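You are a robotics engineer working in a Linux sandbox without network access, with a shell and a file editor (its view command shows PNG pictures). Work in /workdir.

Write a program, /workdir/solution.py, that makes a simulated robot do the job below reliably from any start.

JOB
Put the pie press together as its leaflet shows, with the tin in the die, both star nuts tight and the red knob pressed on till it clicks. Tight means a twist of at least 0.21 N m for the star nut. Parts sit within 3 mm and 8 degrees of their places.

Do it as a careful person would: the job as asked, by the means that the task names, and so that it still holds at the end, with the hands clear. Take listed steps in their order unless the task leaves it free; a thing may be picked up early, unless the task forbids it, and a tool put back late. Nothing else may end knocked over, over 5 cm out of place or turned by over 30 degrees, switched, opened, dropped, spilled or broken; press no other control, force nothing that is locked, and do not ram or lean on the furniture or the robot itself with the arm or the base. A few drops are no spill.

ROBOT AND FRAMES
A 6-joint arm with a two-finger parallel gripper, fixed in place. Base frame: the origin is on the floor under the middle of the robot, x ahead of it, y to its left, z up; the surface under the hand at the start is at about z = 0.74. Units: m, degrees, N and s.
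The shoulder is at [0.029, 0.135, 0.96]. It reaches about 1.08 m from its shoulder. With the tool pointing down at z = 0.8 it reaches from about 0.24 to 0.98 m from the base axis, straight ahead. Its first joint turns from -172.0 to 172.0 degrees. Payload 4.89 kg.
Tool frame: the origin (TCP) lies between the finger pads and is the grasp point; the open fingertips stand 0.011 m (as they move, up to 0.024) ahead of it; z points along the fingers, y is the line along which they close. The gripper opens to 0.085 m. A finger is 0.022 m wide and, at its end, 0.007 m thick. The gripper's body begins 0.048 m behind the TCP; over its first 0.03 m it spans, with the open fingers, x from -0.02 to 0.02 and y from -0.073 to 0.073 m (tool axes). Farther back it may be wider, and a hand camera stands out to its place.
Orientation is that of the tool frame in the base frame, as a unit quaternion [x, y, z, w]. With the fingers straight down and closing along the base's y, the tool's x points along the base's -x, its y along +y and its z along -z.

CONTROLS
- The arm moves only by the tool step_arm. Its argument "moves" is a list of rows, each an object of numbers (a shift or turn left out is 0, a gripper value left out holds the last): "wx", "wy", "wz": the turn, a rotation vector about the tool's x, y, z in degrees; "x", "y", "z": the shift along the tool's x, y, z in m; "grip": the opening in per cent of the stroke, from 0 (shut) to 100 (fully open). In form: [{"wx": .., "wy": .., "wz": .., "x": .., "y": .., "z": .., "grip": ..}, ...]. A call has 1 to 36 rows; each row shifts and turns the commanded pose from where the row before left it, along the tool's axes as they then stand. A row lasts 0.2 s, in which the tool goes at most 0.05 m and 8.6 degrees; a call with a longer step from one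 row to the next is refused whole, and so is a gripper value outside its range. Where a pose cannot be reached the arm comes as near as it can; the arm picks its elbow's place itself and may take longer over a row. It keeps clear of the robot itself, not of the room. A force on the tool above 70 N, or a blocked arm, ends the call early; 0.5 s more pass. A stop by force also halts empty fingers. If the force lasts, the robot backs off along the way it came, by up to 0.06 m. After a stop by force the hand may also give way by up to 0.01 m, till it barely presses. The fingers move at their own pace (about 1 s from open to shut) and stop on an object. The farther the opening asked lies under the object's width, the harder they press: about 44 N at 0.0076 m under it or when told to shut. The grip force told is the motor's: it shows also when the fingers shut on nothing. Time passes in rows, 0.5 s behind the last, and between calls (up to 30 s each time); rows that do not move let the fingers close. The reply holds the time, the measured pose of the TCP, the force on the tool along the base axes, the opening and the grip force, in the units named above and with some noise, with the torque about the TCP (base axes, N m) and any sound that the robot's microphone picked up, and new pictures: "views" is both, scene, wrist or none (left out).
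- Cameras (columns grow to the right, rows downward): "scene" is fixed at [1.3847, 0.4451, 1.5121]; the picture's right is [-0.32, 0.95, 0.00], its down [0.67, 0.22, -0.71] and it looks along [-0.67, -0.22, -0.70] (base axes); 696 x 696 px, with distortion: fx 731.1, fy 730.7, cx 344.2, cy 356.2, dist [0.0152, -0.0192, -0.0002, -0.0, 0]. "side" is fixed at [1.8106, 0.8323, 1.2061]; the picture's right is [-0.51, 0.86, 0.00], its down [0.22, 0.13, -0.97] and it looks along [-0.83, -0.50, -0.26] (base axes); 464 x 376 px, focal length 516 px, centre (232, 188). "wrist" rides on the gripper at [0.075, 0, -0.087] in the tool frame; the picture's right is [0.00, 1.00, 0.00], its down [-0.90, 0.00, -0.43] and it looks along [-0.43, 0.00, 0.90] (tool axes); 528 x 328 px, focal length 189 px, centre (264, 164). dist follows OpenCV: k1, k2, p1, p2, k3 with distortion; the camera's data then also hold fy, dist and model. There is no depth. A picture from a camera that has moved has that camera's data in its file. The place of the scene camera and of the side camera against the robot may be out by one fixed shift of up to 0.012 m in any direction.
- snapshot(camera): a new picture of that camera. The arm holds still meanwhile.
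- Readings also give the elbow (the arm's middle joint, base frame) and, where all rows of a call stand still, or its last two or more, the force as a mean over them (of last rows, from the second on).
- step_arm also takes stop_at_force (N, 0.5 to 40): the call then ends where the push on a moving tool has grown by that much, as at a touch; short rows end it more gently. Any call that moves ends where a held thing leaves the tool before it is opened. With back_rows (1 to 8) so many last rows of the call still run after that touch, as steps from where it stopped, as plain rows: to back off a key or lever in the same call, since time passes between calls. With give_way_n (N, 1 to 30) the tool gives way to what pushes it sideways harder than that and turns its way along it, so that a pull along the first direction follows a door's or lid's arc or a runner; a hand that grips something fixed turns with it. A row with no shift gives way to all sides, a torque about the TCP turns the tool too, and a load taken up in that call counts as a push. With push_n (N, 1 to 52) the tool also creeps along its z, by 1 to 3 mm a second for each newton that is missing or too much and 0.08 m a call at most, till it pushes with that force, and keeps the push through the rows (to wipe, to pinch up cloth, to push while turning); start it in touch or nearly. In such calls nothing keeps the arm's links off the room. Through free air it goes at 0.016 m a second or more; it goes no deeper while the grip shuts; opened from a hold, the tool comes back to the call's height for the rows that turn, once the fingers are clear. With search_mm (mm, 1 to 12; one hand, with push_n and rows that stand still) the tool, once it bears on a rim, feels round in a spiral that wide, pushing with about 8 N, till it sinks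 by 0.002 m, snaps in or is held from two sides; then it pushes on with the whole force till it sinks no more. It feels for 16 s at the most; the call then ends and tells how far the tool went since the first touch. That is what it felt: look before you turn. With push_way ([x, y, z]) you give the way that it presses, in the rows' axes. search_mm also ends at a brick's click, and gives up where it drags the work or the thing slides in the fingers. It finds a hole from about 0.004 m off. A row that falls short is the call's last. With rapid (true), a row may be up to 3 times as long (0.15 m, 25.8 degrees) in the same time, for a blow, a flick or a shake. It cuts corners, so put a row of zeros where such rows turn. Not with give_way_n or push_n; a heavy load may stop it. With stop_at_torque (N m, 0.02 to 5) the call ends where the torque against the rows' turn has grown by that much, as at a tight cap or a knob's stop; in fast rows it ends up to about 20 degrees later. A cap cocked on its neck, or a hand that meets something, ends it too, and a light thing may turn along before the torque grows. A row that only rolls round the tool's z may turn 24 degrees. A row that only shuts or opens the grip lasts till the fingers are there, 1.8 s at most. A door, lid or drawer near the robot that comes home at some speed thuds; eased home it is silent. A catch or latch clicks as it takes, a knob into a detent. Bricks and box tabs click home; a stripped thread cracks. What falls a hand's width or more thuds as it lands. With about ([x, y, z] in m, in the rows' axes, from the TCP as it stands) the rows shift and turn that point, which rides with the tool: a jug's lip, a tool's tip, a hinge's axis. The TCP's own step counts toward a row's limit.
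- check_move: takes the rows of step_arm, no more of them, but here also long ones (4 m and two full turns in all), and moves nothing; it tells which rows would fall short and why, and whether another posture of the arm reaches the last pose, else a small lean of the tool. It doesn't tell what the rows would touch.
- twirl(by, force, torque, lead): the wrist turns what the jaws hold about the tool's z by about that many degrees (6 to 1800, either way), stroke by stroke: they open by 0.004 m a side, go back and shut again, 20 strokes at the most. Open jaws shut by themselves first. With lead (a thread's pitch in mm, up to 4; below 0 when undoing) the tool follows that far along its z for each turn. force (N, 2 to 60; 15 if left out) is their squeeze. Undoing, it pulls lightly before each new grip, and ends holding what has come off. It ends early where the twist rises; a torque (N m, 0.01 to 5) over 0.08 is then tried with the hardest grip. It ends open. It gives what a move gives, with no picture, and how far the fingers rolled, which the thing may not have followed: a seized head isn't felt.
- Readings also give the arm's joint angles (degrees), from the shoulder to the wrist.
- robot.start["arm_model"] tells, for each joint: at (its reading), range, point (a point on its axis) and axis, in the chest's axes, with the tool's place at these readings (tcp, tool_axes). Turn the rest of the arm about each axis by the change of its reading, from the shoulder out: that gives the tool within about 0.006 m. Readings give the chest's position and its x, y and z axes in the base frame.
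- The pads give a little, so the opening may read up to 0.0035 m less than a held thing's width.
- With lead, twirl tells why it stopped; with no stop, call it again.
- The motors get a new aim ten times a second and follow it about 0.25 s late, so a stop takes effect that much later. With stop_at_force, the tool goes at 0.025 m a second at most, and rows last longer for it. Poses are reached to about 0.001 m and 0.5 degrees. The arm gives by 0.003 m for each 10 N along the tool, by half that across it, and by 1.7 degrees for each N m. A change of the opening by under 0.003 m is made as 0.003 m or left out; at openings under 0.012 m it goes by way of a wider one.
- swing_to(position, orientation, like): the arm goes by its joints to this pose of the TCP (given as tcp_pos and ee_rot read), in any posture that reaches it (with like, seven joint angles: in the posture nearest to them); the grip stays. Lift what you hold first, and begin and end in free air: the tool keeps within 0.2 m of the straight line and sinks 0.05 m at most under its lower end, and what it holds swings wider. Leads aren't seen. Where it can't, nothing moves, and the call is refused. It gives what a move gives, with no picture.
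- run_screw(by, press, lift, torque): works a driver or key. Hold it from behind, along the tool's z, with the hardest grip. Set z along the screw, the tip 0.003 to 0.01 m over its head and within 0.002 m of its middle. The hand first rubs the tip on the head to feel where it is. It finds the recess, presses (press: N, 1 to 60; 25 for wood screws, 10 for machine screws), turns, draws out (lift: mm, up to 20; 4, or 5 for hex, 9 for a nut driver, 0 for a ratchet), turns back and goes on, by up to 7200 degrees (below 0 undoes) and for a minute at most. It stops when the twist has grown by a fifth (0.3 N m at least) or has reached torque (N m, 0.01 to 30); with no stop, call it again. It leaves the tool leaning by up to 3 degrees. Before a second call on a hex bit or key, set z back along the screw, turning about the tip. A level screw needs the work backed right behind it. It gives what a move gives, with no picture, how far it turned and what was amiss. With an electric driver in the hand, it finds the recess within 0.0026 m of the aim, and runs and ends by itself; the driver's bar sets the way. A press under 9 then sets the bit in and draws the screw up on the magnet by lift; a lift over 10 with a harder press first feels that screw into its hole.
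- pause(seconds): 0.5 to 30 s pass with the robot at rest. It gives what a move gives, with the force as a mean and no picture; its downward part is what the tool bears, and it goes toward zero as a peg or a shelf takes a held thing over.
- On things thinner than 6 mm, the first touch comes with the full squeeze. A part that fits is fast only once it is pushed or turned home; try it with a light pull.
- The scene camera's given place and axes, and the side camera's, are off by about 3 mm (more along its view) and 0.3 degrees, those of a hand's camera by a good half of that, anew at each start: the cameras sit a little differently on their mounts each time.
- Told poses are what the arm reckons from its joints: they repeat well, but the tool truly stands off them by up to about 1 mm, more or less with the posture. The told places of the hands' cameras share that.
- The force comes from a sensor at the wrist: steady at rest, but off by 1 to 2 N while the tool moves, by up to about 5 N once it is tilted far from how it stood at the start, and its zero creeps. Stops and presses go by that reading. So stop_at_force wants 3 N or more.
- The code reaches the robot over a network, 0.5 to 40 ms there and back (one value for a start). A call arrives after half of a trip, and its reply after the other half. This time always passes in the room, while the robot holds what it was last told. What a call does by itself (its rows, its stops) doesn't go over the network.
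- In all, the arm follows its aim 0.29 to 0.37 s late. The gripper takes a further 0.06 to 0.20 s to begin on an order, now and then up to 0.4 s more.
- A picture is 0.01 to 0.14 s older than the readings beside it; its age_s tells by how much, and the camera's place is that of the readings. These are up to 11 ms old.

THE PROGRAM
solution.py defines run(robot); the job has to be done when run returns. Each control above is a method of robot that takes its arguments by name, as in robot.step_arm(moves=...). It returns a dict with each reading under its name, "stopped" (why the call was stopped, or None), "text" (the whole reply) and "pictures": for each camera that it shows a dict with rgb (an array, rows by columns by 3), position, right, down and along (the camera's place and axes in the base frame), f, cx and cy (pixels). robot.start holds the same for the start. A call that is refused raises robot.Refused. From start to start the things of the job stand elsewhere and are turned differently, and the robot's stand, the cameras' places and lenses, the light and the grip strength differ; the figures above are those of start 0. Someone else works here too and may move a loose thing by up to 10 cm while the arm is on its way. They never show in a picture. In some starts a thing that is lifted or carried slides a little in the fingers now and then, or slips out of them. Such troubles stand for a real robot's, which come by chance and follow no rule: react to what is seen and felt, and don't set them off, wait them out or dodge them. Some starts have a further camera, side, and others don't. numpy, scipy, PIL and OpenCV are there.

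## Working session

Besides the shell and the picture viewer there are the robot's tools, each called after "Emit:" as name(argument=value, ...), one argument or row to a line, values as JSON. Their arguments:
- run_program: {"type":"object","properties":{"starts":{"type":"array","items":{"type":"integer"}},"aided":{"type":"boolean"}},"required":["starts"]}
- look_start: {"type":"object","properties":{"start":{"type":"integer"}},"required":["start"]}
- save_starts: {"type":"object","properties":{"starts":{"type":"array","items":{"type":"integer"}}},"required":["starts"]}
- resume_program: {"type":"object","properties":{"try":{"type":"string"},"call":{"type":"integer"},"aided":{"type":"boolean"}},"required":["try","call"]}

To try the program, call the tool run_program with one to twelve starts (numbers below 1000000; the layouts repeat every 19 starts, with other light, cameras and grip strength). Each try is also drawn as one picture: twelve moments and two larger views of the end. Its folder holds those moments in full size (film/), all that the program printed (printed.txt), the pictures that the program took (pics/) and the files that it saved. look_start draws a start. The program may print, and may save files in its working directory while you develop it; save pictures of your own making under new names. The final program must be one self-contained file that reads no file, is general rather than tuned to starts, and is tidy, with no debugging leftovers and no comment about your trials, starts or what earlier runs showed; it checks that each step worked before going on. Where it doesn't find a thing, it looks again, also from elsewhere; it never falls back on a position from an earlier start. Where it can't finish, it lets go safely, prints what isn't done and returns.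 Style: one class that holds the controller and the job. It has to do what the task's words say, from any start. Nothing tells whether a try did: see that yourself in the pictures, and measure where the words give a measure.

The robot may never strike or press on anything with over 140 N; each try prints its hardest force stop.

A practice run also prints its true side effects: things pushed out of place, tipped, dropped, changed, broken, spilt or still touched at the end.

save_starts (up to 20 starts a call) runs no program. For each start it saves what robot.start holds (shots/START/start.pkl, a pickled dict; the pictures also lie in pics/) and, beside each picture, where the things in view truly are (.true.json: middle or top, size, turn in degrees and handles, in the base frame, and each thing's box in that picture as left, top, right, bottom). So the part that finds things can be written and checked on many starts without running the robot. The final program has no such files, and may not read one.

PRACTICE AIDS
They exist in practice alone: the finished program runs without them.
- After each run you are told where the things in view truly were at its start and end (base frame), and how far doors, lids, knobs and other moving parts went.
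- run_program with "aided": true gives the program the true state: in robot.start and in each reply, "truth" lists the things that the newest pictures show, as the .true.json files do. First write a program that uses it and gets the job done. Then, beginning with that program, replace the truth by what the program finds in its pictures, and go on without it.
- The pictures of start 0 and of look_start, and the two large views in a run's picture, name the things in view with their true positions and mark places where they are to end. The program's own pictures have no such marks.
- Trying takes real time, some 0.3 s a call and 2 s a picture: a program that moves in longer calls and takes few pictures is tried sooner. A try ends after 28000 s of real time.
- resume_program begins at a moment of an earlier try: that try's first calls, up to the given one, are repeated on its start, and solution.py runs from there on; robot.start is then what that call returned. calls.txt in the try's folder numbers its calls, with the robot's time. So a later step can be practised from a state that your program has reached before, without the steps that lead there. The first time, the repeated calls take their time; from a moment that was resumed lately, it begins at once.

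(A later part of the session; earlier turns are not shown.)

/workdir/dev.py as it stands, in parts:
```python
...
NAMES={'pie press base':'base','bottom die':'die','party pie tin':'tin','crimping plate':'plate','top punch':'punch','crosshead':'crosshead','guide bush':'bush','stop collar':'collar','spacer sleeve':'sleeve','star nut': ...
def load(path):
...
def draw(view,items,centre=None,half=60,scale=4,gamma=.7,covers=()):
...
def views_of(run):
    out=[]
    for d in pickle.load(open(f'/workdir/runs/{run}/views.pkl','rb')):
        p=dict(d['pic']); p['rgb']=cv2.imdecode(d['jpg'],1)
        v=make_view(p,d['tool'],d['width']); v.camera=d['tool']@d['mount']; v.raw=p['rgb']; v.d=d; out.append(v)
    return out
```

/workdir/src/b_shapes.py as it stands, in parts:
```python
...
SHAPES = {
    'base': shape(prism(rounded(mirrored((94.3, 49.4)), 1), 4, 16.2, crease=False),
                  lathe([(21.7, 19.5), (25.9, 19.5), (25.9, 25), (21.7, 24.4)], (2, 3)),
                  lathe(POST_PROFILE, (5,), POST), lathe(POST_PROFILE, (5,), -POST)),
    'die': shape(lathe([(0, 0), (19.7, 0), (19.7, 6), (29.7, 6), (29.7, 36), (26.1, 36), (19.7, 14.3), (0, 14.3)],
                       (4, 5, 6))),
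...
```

View /workdir/start0/pics/000_scene.png

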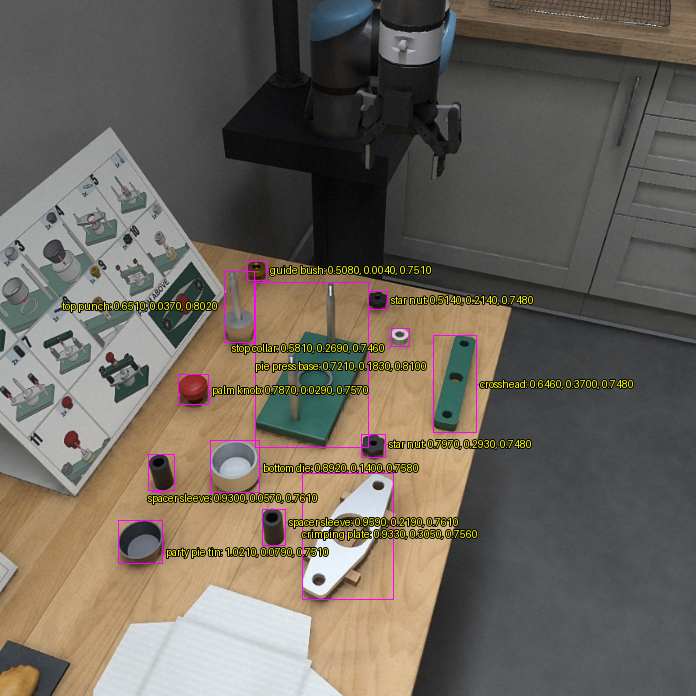

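```bash
cd /workdir && for s in 0 2 4 7 9 13; do echo == $s; grep -n -E "^ *(RESULT|NOPICK|TRUTH|INJECT)|leant|left the tool" runs/016_start$s/log.txt | cut -c1-200 | head -50; done
```

```text
== 0
63:INJECT DROP nut
91:TRUTH nut [([0.797, 0.293, 0.748], 0), ([0.511, 0.216, 0.748], 0)] found ('[0.5104, 0.2161, 0.7446]', 0)
94:RESULT nut ok after 0
113:INJECT DROP nut
225:   #70 t194 st31 <657.1 -186.3 1040.2 h-134.8 l9.0> F(-0.3 -0.9 0.3) M(0.14 -0.06 -0.01) w84.8 g0 the forearm leant on something, up to 44 N | stops so far: 1 | stopped in row 27: the arm was bloc
228:   #72 t197 st19 <664.1 -201.7 1043.6 h-94.7 l9.5> F(0.2 -0.9 0.1) M(0.11 0.02 -0.02) w84.8 g0 the forearm leant on something, up to 79 N | hardest press of base, trunk or arm so far: 76 N | stops
231:   #74 t201 st29 <667.9 -198.4 1044.3 h-55.5 l9.9> F(-0.1 -0.7 -0.6) M(0.09 -0.04 0.00) w84.8 g0 the forearm leant on something, up to 77 N | hardest press of base, trunk or arm so far: 76 N | sto
350:TRUTH nut [([0.671, 0.199, 0.767], 0), ([0.511, 0.216, 0.748], 0)] found ('[1.15, 0.03384, 0.7789]', 168)
354:RESULT nut ERR the nut lies where the hand cannot take it
373:INJECT DROP die
401:TRUTH die [([0.895, 0.228, 0.758], 180)] found ('[0.8946, 0.2285, 0.7547]', 180)
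453:TRUTH die [([0.549, 0.169, 0.758], 0)] found ('[0.549, 0.1689, 0.7547]', 0)
456:RESULT die ok after 1
475:INJECT DROP collar
501:TRUTH collar [([0.586, 0.271, 0.752], 90)] found ('[0.5851, 0.2715, 0.7494]', 90)
550:TRUTH collar [([0.78, 0.304, 0.746], 180)] found ('[0.7805, 0.3038, 0.7426]', 0)
553:RESULT collar ok after 1
572:INJECT DROP punch
602:TRUTH punch [([0.65, 0.038, 0.802], 0)] found ('[0.6496, 0.03792, 0.7986]', 0)
605:RESULT punch ok after 0
617:NOPICK
== 2
63:INJECT DROP nut
91:TRUTH nut [([0.482, 0.007, 0.748], 0), ([0.454, 0.156, 0.748], 0)] found ('[0.4819, 0.00677, 0.7443]', 0)
94:RESULT nut ok after 0
113:INJECT DROP nut
424:TRUTH nut [([0.482, 0.007, 0.748], 0), ([0.083, 1.4, 0.008], 180)] found ('[0.8132, 0.1291, 0.8577]', 90)
436:  #93 t296 st13,force=5 <801.5 110.6 864.3 h-86.4 l63.0> F(0.4 -0.6 2.3) M(-0.28 0.32 0.14) w43.5 g0 the forearm leant on something, up to 8 N
561:TRUTH nut [([0.482, 0.007, 0.748], 0), ([0.083, 1.4, 0.008], 180)] found ('[1.143, 0.01933, 0.7718]', 90)
565:RESULT nut ERR the nut lies where the hand cannot take it
584:INJECT DROP die
619:TRUTH die [] found ('[0.6723, -0.0859, 0.7544]', 180)
711:TRUTH die [([0.734, -0.026, 0.758], 180)] found ('[0.7339, -0.02533, 0.7544]', 180)
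814:TRUTH die [([0.471, 0.177, 0.77], 90)] found ('[0.4704, 0.1773, 0.7661]', 90)
866:TRUTH die [([0.477, 0.181, 0.758], 0)] found ('[0.4765, 0.1808, 0.7544]', 0)
869:RESULT die ok after 3
888:INJECT DROP bush
919:TRUTH bush [([0.695, 0.256, 0.754], 90)] found ('[0.6952, 0.2562, 0.751]', 90)
982:TRUTH bush [([0.688, 0.237, 0.751], 0)] found ('[0.6876, 0.238, 0.7473]', 0)
985:RESULT bush ok after 1
1004:INJECT DROP crosshead
1029:TRUTH crosshead [([0.533, 0.283, 0.756], 90)] found ('[0.5327, 0.2837, 0.7525]', 90)
1078:TRUTH crosshead [] found ('[0.4971, 0.2884, 0.7442]', 0)
1081:RESULT crosshead ok after 1
1090:NOPICK
== 4
63:INJECT DROP knob
94:TRUTH knob [([0.646, -0.004, 0.758], 62)] found ('[0.6457, -0.00486, 0.7548]', 64)
149:TRUTH knob [([0.827, 0.079, 0.757], 0)] found ('[0.8266, 0.07875, 0.7543]', 0)
152:RESULT knob ok after 1
171:INJECT DROP knob
202:TRUTH knob [([0.681, 0.044, 0.757], 180)] found ('[0.6802, 0.0436, 0.7543]', 180)
257:TRUTH knob [([0.523, 0.042, 0.758], 62)] found ('[0.5232, 0.04154, 0.7548]', 64)
312:TRUTH knob [([0.511, 0.037, 0.757], 0)] found ('[0.5109, 0.03692, 0.7543]', 0)
315:RESULT knob ok after 2
334:INJECT DROP bush
365:TRUTH bush [([0.442, 0.256, 0.751], 0)] found ('[0.4411, 0.256, 0.7477]', 0)
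368:RESULT bush ok after 0
377:NOPICK
422:INJECT DROP plate
469:TRUTH plate [([0.73, 0.298, 0.756], 0)] found ('[0.7297, 0.2969, 0.7538]', 0)
472:RESULT plate ok after 0
491:INJECT DROP die
519:TRUTH die [([0.736, 0.057, 0.758], 180)] found ('[0.7351, 0.05666, 0.7548]', 180)
578:TRUTH die [([0.806, 0.142, 0.77], 90)] found ('[0.8055, 0.142, 0.7665]', 90)
630:TRUTH die [([0.802, 0.135, 0.758], 0)] found ('[0.8018, 0.1346, 0.7548]', 0)
633:RESULT die ok after 2
== 7
63:INJECT DROP crosshead
88:TRUTH crosshead [([0.334, -0.502, 0.748], 0)] found ('[0.3347, -0.5024, 0.745]', 0)
91:RESULT crosshead ok after 0
110:INJECT DROP bush
141:TRUTH bush [] found ('[0.4109, -0.7031, 0.7481]', 180)
196:TRUTH bush [([0.424, -0.762, 0.752], 63)] found ('[0.4239, -0.7623, 0.7502]', 63)
251:TRUTH bush [([0.299, -0.598, 0.751], 0)] found ('[0.2995, -0.5985, 0.7481]', 0)
254:RESULT bush ok after 2
273:INJECT DROP bush
335:TRUTH bush [([0.368, -0.583, 0.751], 180)] found ('[0.3689, -0.5837, 0.7481]', 180)
415:TRUTH bush [([0.435, -0.758, 0.754], 90)] found ('[0.4351, -0.7582, 0.7518]', 90)
470:TRUTH bush [([0.433, -0.759, 0.751], 0)] found ('[0.4338, -0.7592, 0.7481]', 0)
473:RESULT bush ok after 2
492:INJECT DROP die
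566:TRUTH die [([0.651, -0.683, 0.758], 180)] found ('[0.6521, -0.6833, 0.7552]', 180)
618:TRUTH die [([0.33, -0.654, 0.758], 0)] found ('[0.331, -0.6544, 0.7552]', 0)
621:RESULT die ok after 1
640:INJECT DROP collar
665:TRUTH collar [([0.52, -0.481, 0.752], 90)] found ('[0.5209, -0.4814, 0.75]', 90)
682:  #248 t672 st6 <531.8 -490.7 820.7 h-41.3 l35.0> F(1.6 -3.0 2.7) M(0.20 0.07 -0.12) w18.7 g0 stopped in row 6: the held thing left the tool; the commanded pose is now the measured one
745:TRUTH collar [([0.421, -0.42, 0.752], 90)] found ('[0.4199, -0.4219, 0.7509]', 80)
803:TRUTH collar [([0.421, -0.42, 0.752], 90)] found ('[0.4314, -0.7222, 0.8748]', 98)
855:TRUTH collar [([0.421, -0.42, 0.752], 90)] found ('[0.8343, -0.7416, 0.75]', 90)
859:RESULT collar ERR the collar lies where the hand cannot take it
878:INJECT DROP knob
909:TRUTH knob [([0.251, -0.708, 0.76], 90)] found ('[0.2515, -0.7082, 0.7567]', 90)
930:   #314 t858 st21 <496.3 -474.8 821.1 h-60.1 l4.7> F(0.1 -0.1 -0.8) M(0.01 0.00 0.00) w28.9 g0 heard: thud | stopped in row 21: the held thing left the tool; the commanded pose is now the measured
960:TRUTH knob [([0.533, -0.523, 0.757], 180)] found ('[0.5335, -0.5226, 0.7547]', 180)
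1015:TRUTH knob [([0.483, -0.469, 0.758], 62)] found ('[0.4831, -0.4692, 0.7552]', 64)
1070:TRUTH knob [([0.481, -0.477, 0.757], 0)] found ('[0.4814, -0.4777, 0.7547]', 0)
1073:RESULT knob ok after 3
== 9
63:INJECT DROP nut
91:TRUTH nut [([0.496, -0.006, 0.748], 180), ([0.387, -0.094, 0.748], 0)] found ('[0.4959, -0.00643, 0.7446]', 180)
143:TRUTH nut [([0.606, -0.046, 0.756], 90), ([0.387, -0.094, 0.748], 0)] found ('[0.6048, -0.04593, 0.7515]', 90)
153:  #64 t158 st12 <619.9 -54.3 811.2 h0.1 l62.9> F(1.7 -0.3 1.7) M(-0.11 -0.09 0.07) w43.6 g0 the forearm leant on something, up to 6 N
154:  #65 t159 st14,force=5 <620.3 -54.9 802.4 h0.0 l62.9> F(2.1 -0.4 2.1) M(-0.08 -0.04 0.07) w43.6 g0 the forearm leant on something, up to 7 N | stopped in row 5: FORCE, as far along as the tool go
183:TRUTH nut [([0.606, -0.044, 0.755], 90), ([0.387, -0.094, 0.748], 0)] found ('[0.6049, -0.04461, 0.7517]', 90)
235:TRUTH nut [([0.428, 0.019, 0.748], 0), ([0.387, -0.094, 0.748], 0)] found ('[0.4273, 0.01848, 0.7446]', 0)
238:RESULT nut ok after 3
257:INJECT DROP knob
289:TRUTH knob [([0.565, 0.172, 0.757], 0)] found ('[0.5649, 0.1718, 0.7542]', 0)
292:RESULT knob ok after 0
311:INJECT DROP crosshead
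337:TRUTH crosshead [([0.508, 0.246, 0.748], 0)] found ('[0.5078, 0.2458, 0.7445]', 0)
340:RESULT crosshead ok after 0
359:INJECT DROP die
450:TRUTH die [([0.859, -0.137, 0.758], 180)] found ('[0.8583, -0.1365, 0.7547]', 180)
526:TRUTH die [([0.685, -0.041, 0.77], 90)] found ('[0.685, -0.04078, 0.7664]', 90)
578:TRUTH die [([0.784, -0.025, 0.758], 0)] found ('[0.7836, -0.02472, 0.7547]', 0)
581:RESULT die ok after 2
600:INJECT DROP tin
628:TRUTH tin [([0.885, -0.095, 0.751], 0)] found ('[0.8841, -0.0949, 0.7469]', 0)
631:RESULT tin ok after 0
650:INJECT DROP nut
681:TRUTH nut [([0.428, 0.019, 0.748], 0), ([0.561, -0.056, 0.756], 90)] found ('[0.5611, -0.05554, 0.7517]', 90)
733:TRUTH nut [([0.428, 0.019, 0.748], 0), ([0.609, -0.045, 0.755], 90)] found ('[0.6085, -0.04508, 0.7516]', 90)
744:  #278 t697 st14,force=5 <623.5 -53.8 803.6 h-0.4 l63.1> F(1.6 -0.2 2.4) M(-0.06 -0.01 0.10) w43.2 g0 the forearm leant on something, up to 5 N | stopped in row 4: FORCE, as far along as the tool 
773:TRUTH nut [([0.428, 0.019, 0.748], 0), ([0.609, -0.044, 0.755], 90)] found ('[0.6085, -0.04441, 0.7516]', 90)
783:  #292 t738 st12 <623.0 -53.4 810.8 h-2.5 l62.9> F(1.7 0.2 1.6) M(-0.13 -0.09 0.13) w44.0 g0 the forearm leant on something, up to 4 N
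784:  #293 t739 st13,force=5 <623.6 -53.5 802.7 h-2.5 l62.9> F(1.7 0.3 1.9) M(-0.13 -0.09 0.13) w44.0 g0 the forearm leant on something, up to 4 N | stopped in row 5: FORCE, as far along as the tool g
813:TRUTH nut [([0.428, 0.019, 0.748], 0), ([0.61, -0.042, 0.755], 90)] found ('[0.6088, -0.04252, 0.7518]', 90)
853:TRUTH nut [([0.428, 0.019, 0.748], 0), ([0.609, -0.041, 0.755], 90)] found ('[0.6086, -0.04143, 0.7517]', 90)
893:TRUTH nut [([0.428, 0.019, 0.748], 0), ([0.609, -0.041, 0.755], 90)] found ('[0.6084, -0.04134, 0.7517]', 90)
919:RESULT nut loop after 5
== 13
63:INJECT DROP crosshead
88:TRUTH crosshead [([0.592, 0.3, 0.748], 0)] found ('[0.5911, 0.3004, 0.7442]', 0)
91:RESULT crosshead ok after 0
100:NOPICK
148:INJECT DROP punch
323:TRUTH punch [([0.679, 0.124, 0.821], 0)] found ('[0.6789, 0.1248, 0.8181]', 0)
326:RESULT punch ok after 0
345:INJECT DROP bush
372:   #115 t302 st26 <788.6 -224.3 1039.9 h-145.7 l8.0> F(-0.6 -1.8 -0.4) M(0.27 -0.12 -0.05) w85.2 g0 the forearm leant on something, up to 33 N | stops so far: 1 | stopped in row 19: the arm was bl
375:   #117 t305 st22 <814.9 -237.2 1043.7 h-116.5 l8.6> F(-0.6 -1.0 -0.4) M(0.15 -0.09 -0.03) w85.2 g0 the forearm leant on something, up to 60 N | hardest press of base, trunk or arm so far: 54 N | 
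378:   #119 t309 st34 <822.4 -238.1 1045.6 h-53.7 l9.3> F(-0.9 -0.3 0.1) M(0.06 -0.14 -0.01) w85.2 g0 the forearm leant on something, up to 75 N | hardest press of base, trunk or arm so far: 70 N | st
417:   #131 t368 st33 <746.7 -239.5 1041.7 h-126.2 l8.4> F(-0.2 -1.3 -0.7) M(0.18 -0.02 -0.03) w85.2 g0 the forearm leant on something, up to 71 N | hardest press of base, trunk or arm so far: 70 N | 
420:   #133 t371 st19 <769.8 -243.2 1044.6 h-110.6 l8.8> F(-0.6 -1.1 -0.7) M(0.15 -0.11 0.00) w85.2 g0 the forearm leant on something, up to 41 N | hardest press of base, trunk or arm so far: 70 N | s
423:   #135 t375 st33 <786.8 -246.0 1047.6 h-54.7 l9.6> F(-1.0 -0.7 -0.9) M(0.11 -0.16 0.02) w85.2 g0 the forearm leant on something, up to 80 N | hardest press of base, trunk or arm so far: 77 N | st
434:   #139 t392 st23 <727.1 -251.6 1039.6 h-119.4 l7.4> F(0.1 -0.8 -0.2) M(0.10 0.02 -0.03) w85.2 g0 the forearm leant on something, up to 30 N | hardest press of base, trunk or arm so far: 77 N | st
437:   #141 t396 st14 <745.3 -249.1 1044.8 h-95.1 l8.4> F(0.0 -0.6 -1.3) M(0.10 0.00 -0.01) w85.2 g0 the forearm leant on something, up to 78 N | hardest press of base, trunk or arm so far: 78 N | sto
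440:   #143 t400 st31 <761.5 -239.7 1046.6 h-47.0 l8.8> F(0.1 -0.5 -0.9) M(0.09 -0.01 -0.04) w85.2 g0 the forearm leant on something, up to 95 N | hardest press of base, trunk or arm so far: 94 N | st
491:TRUTH bush [([0.639, 0.101, 0.771], 63)] found ('[0.6386, 0.1015, 0.7691]', 63)
546:TRUTH bush [([0.501, 0.186, 0.754], 90)] found ('[0.5008, 0.1863, 0.7511]', 90)
601:TRUTH bush [([0.5, 0.188, 0.751], 0)] found ('[0.4995, 0.1881, 0.7474]', 0)
604:RESULT bush ok after 2
623:INJECT DROP collar
648:TRUTH collar [([0.537, 0.044, 0.746], 0)] found ('[0.5365, 0.0441, 0.7423]', 0)
651:RESULT collar ok after 0
670:INJECT DROP die
698:TRUTH die [([0.971, 0.146, 0.759], 5)] found ('[0.9701, 0.1462, 0.7544]', 0)
701:RESULT die ok after 0
```

```bash
cd /workdir && ls runs/016_start0 runs/016_start0/film; sed -n 113,240p runs/016_start0/log.txt | cut -c1-260
```

```text
runs/016_start0:
calls.txt
film
film.png
log.txt
pics
printed.txt
solution.py
views.pkl

runs/016_start0/film:
00_0s.png
01_27s.png
02_58s.png
03_86s.png
04_115s.png
05_161s.png
06_217s.png
07_287s.png
08_348s.png
09_450s.png
10_537s.png
11_622s.png
INJECT DROP nut
#48 t105 st3 <649.0 183.8 941.3 h0.2 l0.1> F(-0.2 0.4 0.0) M(-0.04 -0.01 0.01) w43.9 g0 heard: thud
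#49 t106 st1 <649.0 183.8 941.3 h-0.3 l0.1> F(-0.1 0.3 0.0) M(-0.04 0.01 0.02) w26.0 g0 
search nut
 travel <649.0 183.8 940.0 h4.8 l0.0> 0.085
  #50 t108 st3 <649.0 183.9 940.2 h4.2 l0.3> F(0.4 0.1 0.8) M(-0.01 0.06 0.01) w84.8 g0 
 V19 #51 <649.0 183.9 940.3 h4.2 l0.4> 
 candidates nut -> ((0.7492 <510.3 215.9 736.6 y8.0 t0.0>) (0.339 <928.7 56.3 736.6 y40.0 t0.0>) (0.3293 <913.8 121.7 736.6 y29.1 t0.0>))
 candidates nut -> ((0.5061 <916.5 52.6 752.0 y141.6 t90.0>) (0.4836 <523.1 211.0 752.0 y-117.3 t90.0>) (0.3602 <907.5 111.6 752.0 y162.1 t90.0>))
 candidates nut -> ((0.4535 <509.6 216.8 752.4 h9.1 l0.0>) (0.4267 <919.8 118.4 752.4 h-29.8 l0.0>) (0.3355 <932.8 54.7 752.4 h-19.9 l0.0>))
 travel <649.0 183.8 940.0 h124.8 l0.0> 0.085
  #52 t115 st18 <649.1 183.9 940.2 h124.6 l0.1> F(0.3 -0.3 1.0) M(0.06 0.05 0.01) w84.8 g0 
 V20 #53 <649.1 183.9 940.2 h124.5 l0.2> 
 candidates nut -> ((0.7734 <510.4 216.0 736.6 y8.2 t0.0>) (0.339 <928.7 56.3 736.6 y40.0 t0.0>) (0.3293 <913.8 121.7 736.6 y29.1 t0.0>))
 candidates nut -> ((0.5442 <523.2 210.5 752.0 y-112.8 t90.0>) (0.5326 <949.6 227.4 752.0 y25.6 t90.0>) (0.5061 <916.5 52.6 752.0 y141.6 t90.0>))
 candidates nut -> ((0.4838 <508.1 217.1 752.4 h9.0 l0.0>) (0.4267 <919.8 118.4 752.4 h-29.8 l0.0>) (0.3355 <932.8 54.7 752.4 h-19.9 l0.0>))
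 travel <649.0 183.8 940.0 h-115.2 l0.0> 0.085
  #54 t125 st32 <649.5 183.6 940.1 h-115.6 l0.1> F(-0.3 -0.3 -0.5) M(0.05 -0.04 0.01) w84.8 g0 
 V21 #55 <649.5 183.6 940.1 h-115.5 l0.1> 
 candidates nut -> ((0.8027 <510.4 216.1 736.6 y8.0 t0.0>) (0.3391 <928.7 57.0 736.6 y40.1 t0.0>) (0.3186 <955.4 37.0 736.6 y30.3 t0.0>))
 candidates nut -> ((0.5326 <949.6 227.4 752.0 y25.6 t90.0>) (0.5091 <523.4 210.7 752.0 y-112.3 t90.0>) (0.3396 <944.5 56.5 752.0 y-14.5 t90.0>))
 candidates nut -> ((0.4997 <507.3 216.7 752.4 h8.6 l0.0>) (0.4173 <959.3 34.4 752.4 h-39.9 l0.0>) (0.2726 <919.9 61.7 752.4 h-40.0 l0.0>))
 examine nut [0.9593, 0.03442, 0.7446] 0.04 0.07963
  travel <939.3 33.7 819.6 h-126.4 l10.0> 0.085
   #56 t133 st15 <939.1 33.3 820.1 h-126.4 l9.9> F(-0.1 -0.7 0.6) M(0.12 -0.01 -0.02) w84.8 g0 
  V22 #57 <939.0 33.3 819.7 h-126.4 l9.8> 
  travel <959.3 34.4 819.6 h-6.4 l10.0> 0.085
   #58 t138 st18 <959.1 33.2 819.6 h-6.2 l9.6> F(0.3 -0.3 -0.6) M(0.04 0.03 -0.01) w84.8 g0 
  V23 #59 <959.1 33.2 819.7 h-6.3 l9.7> 
  travel <954.3 34.2 819.6 h113.6 l10.0> 0.085
   #60 t143 st18 <954.5 34.1 819.2 h113.6 l9.9> F(-0.5 -0.5 -0.6) M(0.11 -0.06 0.01) w84.8 g0 
  V24 #61 <954.2 34.2 819.2 h113.5 l9.8> 
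  candidates nut -> ((0.2964 <930.1 58.7 736.6 y-0.8 t0.0>))
  fit_freely nut -> (<931.1 57.6 736.7 y-2.6 t4.6> 0.3102 224)
  candidates nut -> ((0.2912 <922.8 56.9 752.0 y-46.8 t90.0>))
  fit_freely nut -> (<923.0 60.6 751.6 y116.2 t94.1> 0.3771 110)
  candidates nut -> ((0.2819 <925.4 55.0 752.4 h-0.4 l0.0>))
  fit_freely nut -> (<924.7 56.2 753.5 h-0.2 l7.1> 0.3589 162)
  candidates nut -> ((0.2582 <930.1 58.7 748.6 y-1.5 t0.0>))
  fit_freely nut -> (<933.0 58.2 740.7 y-3.2 t12.1> 0.278 224)
  candidates nut -> ((0.4233 <932.9 53.8 764.0 y118.3 t90.0>))
  fit_freely nut -> (<932.7 53.9 765.2 y-134.1 t90.3> 0.407 222)
  candidates nut -> ((0.3145 <928.4 58.2 764.4 h-11.6 l0.0>))
  fit_freely nut -> (<929.7 58.7 757.7 h-5.7 l3.3> 0.3064 154)
  candidates nut -> ((0.2209 <930.5 59.0 756.6 y0.8 t0.0>))
  fit_freely nut -> (<929.8 58.9 756.3 y-0.3 t1.4> 0.2195 269)
  candidates nut -> ((0.2694 <929.0 46.3 772.0 y74.5 t90.0>) (0.089 <977.8 71.2 772.0 y105.2 t90.0>))
  fit_freely nut -> (<930.2 46.7 772.8 y25.9 t85.3> 0.3083 228)
  fit_freely nut -> (<980.7 72.7 769.0 y109.6 t91.5> 0.2203 308)
  candidates nut -> ((0.2885 <929.9 58.8 772.4 h-1.5 l0.0>))
  fit_freely nut -> (<929.6 58.6 770.0 h-2.2 l0.7> 0.3153 182)
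  candidates nut -> ((0.1505 <932.6 55.0 770.6 y18.4 t0.0>))
  fit_freely nut -> (<938.1 56.7 770.9 y9.0 t20.7> 0.2294 346)
  candidates nut -> ((0.1773 <934.1 36.4 786.0 y113.8 t90.0>) (0.1625 <927.3 65.2 786.0 y-60.6 t90.0>))
  fit_freely nut -> (<934.2 36.3 785.5 y113.9 t90.3> 0.2726 324)
  fit_freely nut -> (<927.2 65.0 786.7 y51.5 t92.2> 0.2309 254)
  candidates nut -> ((0.2531 <932.1 58.8 786.4 h-51.1 l0.0>))
  fit_freely nut -> (<930.8 59.3 786.3 h-52.4 l11.1> 0.2876 350)
  candidates nut -> ((0.08704 <950.7 68.1 791.6 y8.6 t0.0>) (0.06578 <943.4 31.1 791.6 y19.6 t0.0>))
  fit_freely nut -> (<952.4 68.9 792.6 y8.7 t7.1> 0.1942 358)
  fit_freely nut -> (<942.7 31.2 791.2 y20.9 t2.4> 0.1617 366)
  candidates nut -> ((0.0977 <942.3 17.9 807.0 y113.8 t90.0>) (0.09313 <947.9 61.8 807.0 y97.3 t90.0>))
  fit_freely nut -> (<942.7 17.3 806.9 y114.1 t90.3> 0.1505 287)
  fit_freely nut -> (<948.0 61.8 807.0 y92.6 t86.4> 0.1976 381)
  candidates nut -> ((0.09455 <946.3 68.1 807.4 h-39.1 l0.0>) (0.08602 <943.9 29.9 807.4 h-40.6 l0.0>))
  fit_freely nut -> (<945.4 68.0 805.7 h-30.4 l4.4> 0.2055 387)
  fit_freely nut -> (<943.7 30.5 806.4 h-38.9 l7.3> 0.1827 380)
  candidates nut -> ((0.1046 <956.4 63.4 799.6 y8.8 t0.0>))
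  fit_freely nut -> (<956.0 64.7 799.5 y7.8 t5.2> 0.2066 346)
  candidates nut -> ((0.1276 <940.1 59.5 815.0 y122.0 t90.0>))
  fit_freely nut -> (<941.8 60.6 813.0 y86.4 t82.5> 0.2086 290)
  candidates nut -> ((0.1174 <959.7 61.2 815.4 h-11.3 l0.0>))
  fit_freely nut -> (<959.0 61.0 816.2 h-9.4 l5.7> 0.2069 363)
  candidates nut -> ((0.1279 <936.0 51.0 807.6 y-10.2 t0.0>))
  fit_freely nut -> (<934.4 50.2 808.1 y-7.1 t7.1> 0.1949 362)
  candidates nut -> ((0.1878 <947.0 58.9 823.0 y-172.0 t90.0>) (0.1443 <970.1 82.2 823.0 y-34.0 t90.0>))
  fit_freely nut -> (<946.9 59.8 824.1 y-34.3 t92.4> 0.2059 287)
  fit_freely nut -> (<969.2 82.4 822.1 y-22.8 t92.3> 0.2182 246)
  candidates nut -> ((0.127 <950.5 61.0 823.4 h-19.1 l0.0>))
  fit_freely nut -> (<951.0 61.2 823.3 h-18.3 l2.1> 0.2122 336)
  candidates nut -> ((0.101 <974.0 62.3 842.6 y19.9 t0.0>))
  fit_freely nut -> (<973.8 62.6 843.4 y18.5 t1.3> 0.191 111)
  candidates nut -> ((0.1384 <962.3 -2.5 858.0 y-152.3 t90.0>))
  fit_freely nut -> (<962.2 -1.9 857.6 y-150.3 t91.0> 0.2501 138)
  candidates nut -> ((0.1169 <974.9 69.5 858.4 h-20.5 l0.0>))
  fit_freely nut -> (<974.7 69.1 858.4 h-23.5 l2.7> 0.1794 136)
 travel <861.1 -23.7 940.0 h-11.3 l0.0> 0.085
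  #62 t161 st23 <860.9 -24.4 939.7 h-11.5 l0.3> F(-0.3 -0.4 0.2) M(0.07 -0.03 0.01) w84.8 g0 
 V25 #63 <860.9 -24.2 939.6 h-11.4 l0.1> 
 candidates nut -> ((0.8027 <510.4 216.1 736.6 y8.0 t0.0>) (0.3074 <929.2 57.2 736.6 y50.3 t0.0>) (0.3008 <958.1 218.5 736.6 y1.1 t0.0>))
 candidates nut -> ((0.5091 <523.4 210.7 752.0 y-112.3 t90.0>) (0.3884 <657.9 -276.6 752.0 y71.5 t90.0>) (0.3736 <944.7 217.0 752.0 y-11.3 t90.0>))
 candidates nut -> ((0.4997 <507.3 216.7 752.4 h8.6 l0.0>) (0.2719 <962.5 222.2 752.4 h0.0 l0.0>) (0.2328 <932.3 54.9 752.4 h-19.4 l0.0>))
 travel <969.8 201.4 940.0 h4.2 l20.0> 0.085
  #64 t168 st10 <969.9 201.5 939.1 h4.3 l19.9> F(0.0 -0.4 -0.2) M(0.05 -0.03 0.01) w84.8 g0 
 V26 #65 <969.8 201.0 939.7 h4.2 l20.0> 
 candidates nut -> ((0.8027 <510.4 216.1 736.6 y8.0 t0.0>) (0.3651 <1175.9 64.1 736.6 y-11.0 t0.0>) (0.2606 <959.2 217.1 736.6 y19.7 t0.0>))
 candidates nut -> ((0.5091 <523.4 210.7 752.0 y-112.3 t90.0>) (0.4436 <956.6 224.5 752.0 y50.5 t90.0>) (0.3884 <657.9 -276.6 752.0 y71.5 t90.0>))
 candidates nut -> ((0.4997 <507.3 216.7 752.4 h8.6 l0.0>) (0.295 <1181.7 17.7 752.4 h-0.3 l0.0>) (0.2492 <961.7 221.7 752.4 h0.0 l0.0>))
 travel <829.2 408.2 940.0 h19.1 l0.0> 0.085
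  #66 t175 st10 <829.7 408.5 939.6 h18.8 l0.2> F(-0.5 -0.3 -0.5) M(0.05 -0.07 0.01) w84.8 g0 
 V27 #67 <829.9 408.3 939.5 h18.8 l0.2> 
 candidates nut -> ((0.8027 <510.4 216.1 736.6 y8.0 t0.0>) (0.2743 <959.7 219.9 736.6 y12.5 t0.0>) (0.2456 <928.8 56.9 736.6 y40.4 t0.0>))
 candidates nut -> ((0.5091 <523.4 210.7 752.0 y-112.3 t90.0>) (0.3884 <657.9 -276.6 752.0 y71.5 t90.0>) (0.3109 <1320.4 79.7 752.0 y-3.1 t90.0>))
 candidates nut -> ((0.4997 <507.3 216.7 752.4 h8.6 l0.0>) (0.2732 <1182.0 19.6 752.4 h-11.4 l0.0>) (0.2164 <955.2 218.8 752.4 h-39.0 l0.0>))
 travel <579.9 389.8 940.0 h25.0 l0.0> 0.085
  #68 t182 st10 <580.4 389.6 940.4 h24.8 l0.1> F(0.1 -0.2 -0.9) M(0.04 0.01 0.00) w84.8 g0 
 V28 #69 <580.4 389.6 940.4 h24.8 l0.2> 
 candidates nut -> ((0.7929 <510.3 215.7 736.6 y7.6 t0.0>) (0.2743 <959.7 219.9 736.6 y12.5 t0.0>) (0.2472 <928.9 57.1 736.6 y41.1 t0.0>))
 candidates nut -> ((0.4042 <521.5 224.5 752.0 y-53.8 t90.0>) (0.3884 <657.9 -276.6 752.0 y71.5 t90.0>) (0.3109 <1320.4 79.7 752.0 y-3.1 t90.0>))
 candidates nut -> ((0.3655 <508.6 215.8 752.4 h8.9 l0.0>) (0.2732 <1182.0 19.6 752.4 h-11.4 l0.0>) (0.2164 <955.2 218.8 752.4 h-39.0 l0.0>))
 examine nut [0.6654, -0.2791, 0.752] 0.04 0.07963
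  travel <665.4 -279.1 979.6 h-156.3 l10.0> 0.085
   #70 t194 st31 <657.1 -186.3 1040.2 h-134.8 l9.0> F(-0.3 -0.9 0.3) M(0.14 -0.06 -0.01) w84.8 g0 the forearm leant on something, up to 44 N | stops so far: 1 | stopped in row 27: the arm was blocked (forearm on something outside); the commanded pose is now th
  V29 #71 <657.1 -186.2 1040.2 h-134.8 l8.9> 
  travel <665.4 -279.1 919.6 h-36.3 l10.0> 0.085
   #72 t197 st19 <664.1 -201.7 1043.6 h-94.7 l9.5> F(0.2 -0.9 0.1) M(0.11 0.02 -0.02) w84.8 g0 the forearm leant on something, up to 79 N | hardest press of base, trunk or arm so far: 76 N | stops so far: 2 | stopped in row 8: the arm was blocked (forearm on s
  V30 #73 <664.1 -201.6 1043.7 h-94.7 l9.4> 
  travel <665.4 -279.1 939.6 h83.7 l10.0> 0.085
   #74 t201 st29 <667.9 -198.4 1044.3 h-55.5 l9.9> F(-0.1 -0.7 -0.6) M(0.09 -0.04 0.00) w84.8 g0 the forearm leant on something, up to 77 N | hardest press of base, trunk or arm so far: 76 N | stops so far: 3 | stopped in row 8: the arm was blocked (forearm on
  V31 #75 <667.9 -198.3 1044.3 h-55.5 l9.7> 
 travel <471.2 164.7 940.0 h4.2 l0.0> 0.085
  #76 t206 st18 <471.7 165.7 939.9 h4.1 l0.2> F(-0.8 -0.3 1.3) M(0.05 -0.12 0.02) w84.8 g0 hardest press of base, trunk or arm so far: 76 N | stops so far: 3
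 V32 #77 <471.6 165.7 940.1 h4.1 l0.1> 
 candidates nut -> ((0.7748 <510.4 215.7 736.6 y7.5 t0.0>) (0.2743 <959.7 219.9 736.6 y12.5 t0.0>) (0.2472 <928.9 57.1 736.6 y41.1 t0.0>))
 candidates nut -> ((0.3238 <521.2 224.6 752.0 y-54.1 t90.0>) (0.3109 <1320.4 79.7 752.0 y-3.1 t90.0>) (0.2786 <429.7 -169.4 752.0 y88.4 t90.0>))
 candidates nut -> ((0.3409 <511.1 216.7 752.4 h10.8 l0.0>) (0.3164 <1178.3 59.9 752.4 h-59.6 l0.0>) (0.2732 <1182.0 19.6 752.4 h-11.4 l0.0>))
 examine nut [1.178, 0.05992, 0.7446] 0.04 0.07963
  travel <943.6 47.3 819.6 h-123.8 l10.0> 0.085
```

View /workdir/start0/pics/000_side.png

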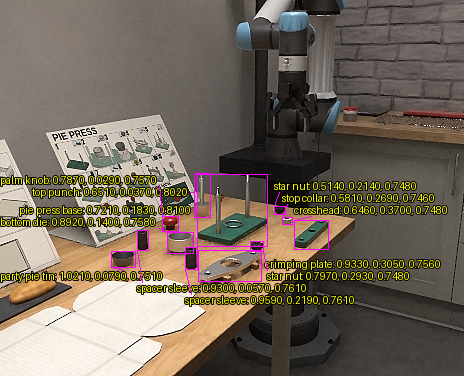

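```bash
cd /workdir; sed -n 606,626p runs/016_start0/log.txt | cut -c1-200; echo; sed -n 1082,1095p runs/016_start2/log.txt | cut -c1-200; echo;  sed -n 369,378p runs/016_start4/log.txt | cut -c1-200; echo; sed -n 92,101p runs/016_start13/log.txt | cut -c1-200; echo; sed -n 666,684p runs/016_start7/log.txt | cut -c1-200
```

```text
plan_grasp plate <0.0 0.0 54.8 y0.0 t0.0>
= <-18.0 0.0 20.5 h180.0 l0.0>
pick plate <-18.0 0.0 20.5 h180.0 l0.0> 0.058
 travel <915.3 308.5 829.1 h-10.6 l0.0> 0.07
  #212 t556 st21 <914.6 309.2 830.2 h-10.4 l0.3> F(0.3 -0.3 0.6) M(0.07 0.04 0.00) w70.5 g0 hardest press of base, trunk or arm so far: 76 N | stops so far: 3
 V81 #213 <914.6 309.1 829.9 h-10.5 l0.2> 
 refine plate -> (<932.7 305.8 748.6 y169.0 t0.0> 0.8535 341)
 #214 t557 st1 <914.6 309.0 821.6 h-11.0 l0.3> F(-0.2 -1.2 0.5) M(0.17 -0.04 0.01) w70.5 g0 hardest press of base, trunk or arm so far: 76 N | stops so far: 3
 #215 t560 st14,force=5 <915.2 309.2 798.7 h-11.0 l0.3> F(-0.5 -0.2 0.2) M(0.04 -0.05 0.00) w70.5 g0 hardest press of base, trunk or arm so far: 76 N | stops so far: 3 | stopped in row 9: FORCE, as fa
 #216 t561 st4 <915.3 309.4 828.3 h-11.0 l0.3> F(0.1 0.2 0.1) M(-0.01 0.00 0.00) w70.5 g0 hardest press of base, trunk or arm so far: 76 N | stops so far: 3
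= False
NOPICK
search plate
 travel <891.8 300.9 940.0 h11.4 l0.0> 0.085
  #217 t562 st5 <891.4 300.4 939.1 h-11.0 l0.3> F(-0.5 -0.7 -0.6) M(0.11 -0.09 -0.01) w70.5 g0 hardest press of base, trunk or arm so far: 76 N | stops so far: 3
  #218 t564 st4 <892.1 301.0 940.2 h11.7 l0.2> F(0.8 -0.3 0.3) M(0.05 0.10 0.01) w85.3 g0 hardest press of base, trunk or arm so far: 76 N | stops so far: 3
 V82 #219 <892.2 301.1 940.3 h11.7 l0.1> 
 candidates plate -> ((0.4793 <934.1 305.8 736.6 y167.7 t0.0>) (0.231 <934.8 -58.9 736.6 y169.0 t0.0>) (0.1993 <1161.1 -66.4 736.6 y169.5 t0.0>))
 travel <891.8 300.9 940.0 h131.4 l0.0> 0.085
  #220 t569 st17 <892.2 301.4 940.5 h131.2 l0.3> F(-0.1 0.3 0.0) M(-0.02 -0.02 0.00) w85.3 g0 hardest press of base, trunk or arm so far: 76 N | stops so far: 3
 V83 #221 <892.2 301.3 940.5 h131.1 l0.1> 

plan_grasp knob <0.0 0.0 147.7 y0.0 t0.0>
= <0.0 0.0 37.1 h15.0 l0.0>
pick knob <0.0 0.0 37.1 h15.0 l0.0> 0.0395
 travel <587.0 233.0 833.5 h15.0 l0.0> 0.0515
  #299 t862 st23 <587.9 232.5 833.8 h15.1 l0.2> F(0.4 -0.2 0.7) M(0.04 0.08 -0.02) w51.2 g0 
 V107 #300 <587.8 232.4 834.2 h15.2 l0.1> 
 refine knob -> (<581.4 235.8 736.4 y-0.0 t0.0> 0.2558 80)
= False
NOPICK
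search knob
 travel <587.8 232.4 940.0 h10.3 l0.0> 0.085
  #301 t865 st5 <587.4 232.6 940.6 h15.1 l0.1> F(-0.8 0.0 -1.1) M(0.00 -0.08 -0.05) w51.2 g0 
  #302 t866 st2 <588.1 232.7 939.8 h10.2 l0.1> F(0.1 -1.0 -0.9) M(0.13 0.03 -0.04) w85.1 g0 
 V108 #303 <588.1 232.7 939.9 h10.3 l0.1> 

plan_grasp nut <-72.0 0.0 129.3 y0.0 t0.0>
= <0.0 -0.0 28.8 h-15.0 l0.0>
pick nut <0.0 -0.0 28.8 h-15.0 l0.0> 0.0315
 travel <592.8 34.8 825.5 h-6.1 l0.0> 0.0435
  #148 t362 st28 <592.8 34.3 825.7 h-6.0 l0.1> F(-0.6 0.0 0.5) M(-0.01 -0.05 0.02) w43.7 g0 
 V51 #149 <592.8 34.4 825.9 h-5.9 l0.1> 
 refine nut -> (<588.1 27.5 736.8 y28.3 t0.0> 0.1819 126)
= False
NOPICK
search nut

plan_grasp knob <0.0 0.0 147.7 y0.0 t0.0>
= <0.0 -0.0 37.1 h-15.0 l0.0>
pick knob <0.0 -0.0 37.1 h-15.0 l0.0> 0.0395
 travel <621.4 2.7 833.6 h-15.0 l0.0> 0.0515
  #39 t88 st27 <621.4 2.5 833.3 h-15.1 l0.3> F(-0.6 -0.1 0.4) M(0.01 -0.08 0.01) w51.2 g0 
 V16 #40 <621.3 2.7 833.4 h-14.9 l0.3> 
 refine knob -> (<619.5 5.2 736.4 y-0.0 t0.0> 0.1779 80)
= False
NOPICK
search knob

plan_grasp collar <0.0 0.0 132.2 y0.0 t0.0>
turn_part collar
 plan_turn collar
 = (<-0.9 -0.0 17.0 y180.0 t55.0> 0.0253 <619.3 -757.0 751.9 h-180.0 l15.0>)
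 pick collar <-0.9 -0.0 17.0 y180.0 t55.0> 0.0253
  travel <532.2 -491.0 824.4 h-40.5 l35.0> 0.0373
   #241 t660 st21 <532.2 -491.7 824.6 h-40.4 l35.3> F(1.7 -3.1 3.7) M(0.18 0.01 -0.14) w37.7 g0 
  V81 #242 <532.2 -491.6 824.5 h-40.6 l35.1> 
  refine collar -> (<524.5 -484.2 750.0 y48.7 t90.0> 0.7719 75)
  #243 t662 st1 <530.9 -490.4 816.4 h-40.9 l35.2> F(1.4 -3.0 3.3) M(0.19 0.00 -0.16) w37.7 g0 
  #244 t666 st13,force=5 <530.9 -490.5 765.4 h-40.9 l35.2> F(2.2 -3.1 4.0) M(0.18 0.09 -0.10) w37.7 g0 stopped in row 13: FORCE, as far along as the tool got
  V82 #245 <530.9 -490.5 765.4 h-41.1 l35.1> 
  refine collar -> (<527.4 -481.0 750.0 y46.2 t90.0> 0.6036 63)
  #246 t669 st1 <531.7 -490.5 766.3 h-41.0 l35.3> F(0.9 -3.5 5.7) M(0.26 0.06 -0.15) w26.0 g38 
  V83 #247 <531.8 -490.5 766.3 h-41.0 l35.2> 
  refine collar -> (<527.0 -481.8 750.0 y49.8 t90.0> 0.7592 55)
  #248 t672 st6 <531.8 -490.7 820.7 h-41.3 l35.0> F(1.6 -3.0 2.7) M(0.20 0.07 -0.12) w18.7 g0 stopped in row 6: the held thing left the tool; the commanded pose is now the measured one
 = False
search collar
```

```bash
cd /workdir && cat > t23.py <<'EOF'
from dev import *
import json
for i in range(19):
    f=glob.glob(f'shots/{i}/pics/*.true.json')
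    T={}
    for g in f:
        d=json.load(open(g))
        d=d if isinstance(d,list) else d.get('things',d)
        for t in d: T.setdefault(t['name'],t)
    l=T.get('pie press leaflet'); b=T.get('pie press base')
    print(i, l and (l['centre'],l.get('yaw')), b and (b['centre'],b['yaw']), [k for k in T if k not in NAMES][:6])
EOF
python3 t23.py
```

```text
0 None ([0.721, 0.183, 0.81], 180.0) []
1 ([0.713, -0.124, 0.873], 178.0) ([0.669, 0.185, 0.81], -177.0) ['plate rest']
2 None ([0.653, 0.114, 0.81], 180.0) []
3 None ([0.696, 0.067, 0.81], -13.0) ['plate rest']
4 None ([0.607, 0.157, 0.81], -171.0) ['plate rest']
5 ([0.741, -0.192, 0.873], 180.0) ([0.7, 0.156, 0.81], 178.0) ['plate rest']
6 ([0.666, -0.12, 0.873], -178.0) ([0.683, 0.186, 0.81], -175.0) ['plate rest']
7 None ([0.477, -0.617, 0.81], -11.0) []
8 ([0.653, -0.141, 0.873], -175.0) ([0.713, 0.184, 0.81], -177.0) ['plate rest']
9 ([0.609, -0.233, 0.873], 178.0) ([0.63, 0.075, 0.81], -180.0) []
10 None ([0.73, 0.175, 0.81], 180.0) []
11 ([0.661, -0.163, 0.873], 180.0) ([0.682, 0.175, 0.81], -169.0) []
12 None ([0.64, -0.173, 0.81], -135.0) ['plate rest', 'white pastry box lid flap', 'white pastry box right lid wing']
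13 ([0.79, -0.194, 0.873], -177.0) ([0.68, 0.125, 0.81], 180.0) []
14 None ([0.684, 0.126, 0.81], -11.0) []
15 ([0.729, -0.139, 0.873], 176.0) ([0.686, 0.171, 0.81], 175.0) ['plate rest']
16 ([0.684, -0.193, 0.873], 176.0) ([0.616, 0.123, 0.81], -92.0) []
17 ([0.813, -0.109, 0.873], -179.0) ([0.742, 0.171, 0.81], 179.0) []
18 ([0.638, -0.166, 0.873], -179.0) ([0.611, 0.106, 0.81], 179.0) []
```

```bash
cd /workdir && cat > t24.py <<'EOF'
from dev import *
import sys
def show(run,idx,name,scale=2):
    V=views_of(run); ims=[]
    for i in idx:
        v=V[i]; items=[(SHAPES[k],f) for k,f in v.d['things']]
        if v.d['held']: items.append((SHAPES[v.d['held'][0]],v.tool@v.d['held'][1]))
        ims.append(draw(v,items,scale=scale))
    cv2.imwrite(name,np.vstack(ims)); return V
if __name__=='__main__':
    show(sys.argv[1],[int(a) for a in sys.argv[2:]],'v/a.png')
EOF
python3 t24.py 016_start0 81 82; cp v/a.png v/b.png; python3 t24.py 016_start7 82 83
```

```text
(no output)
```

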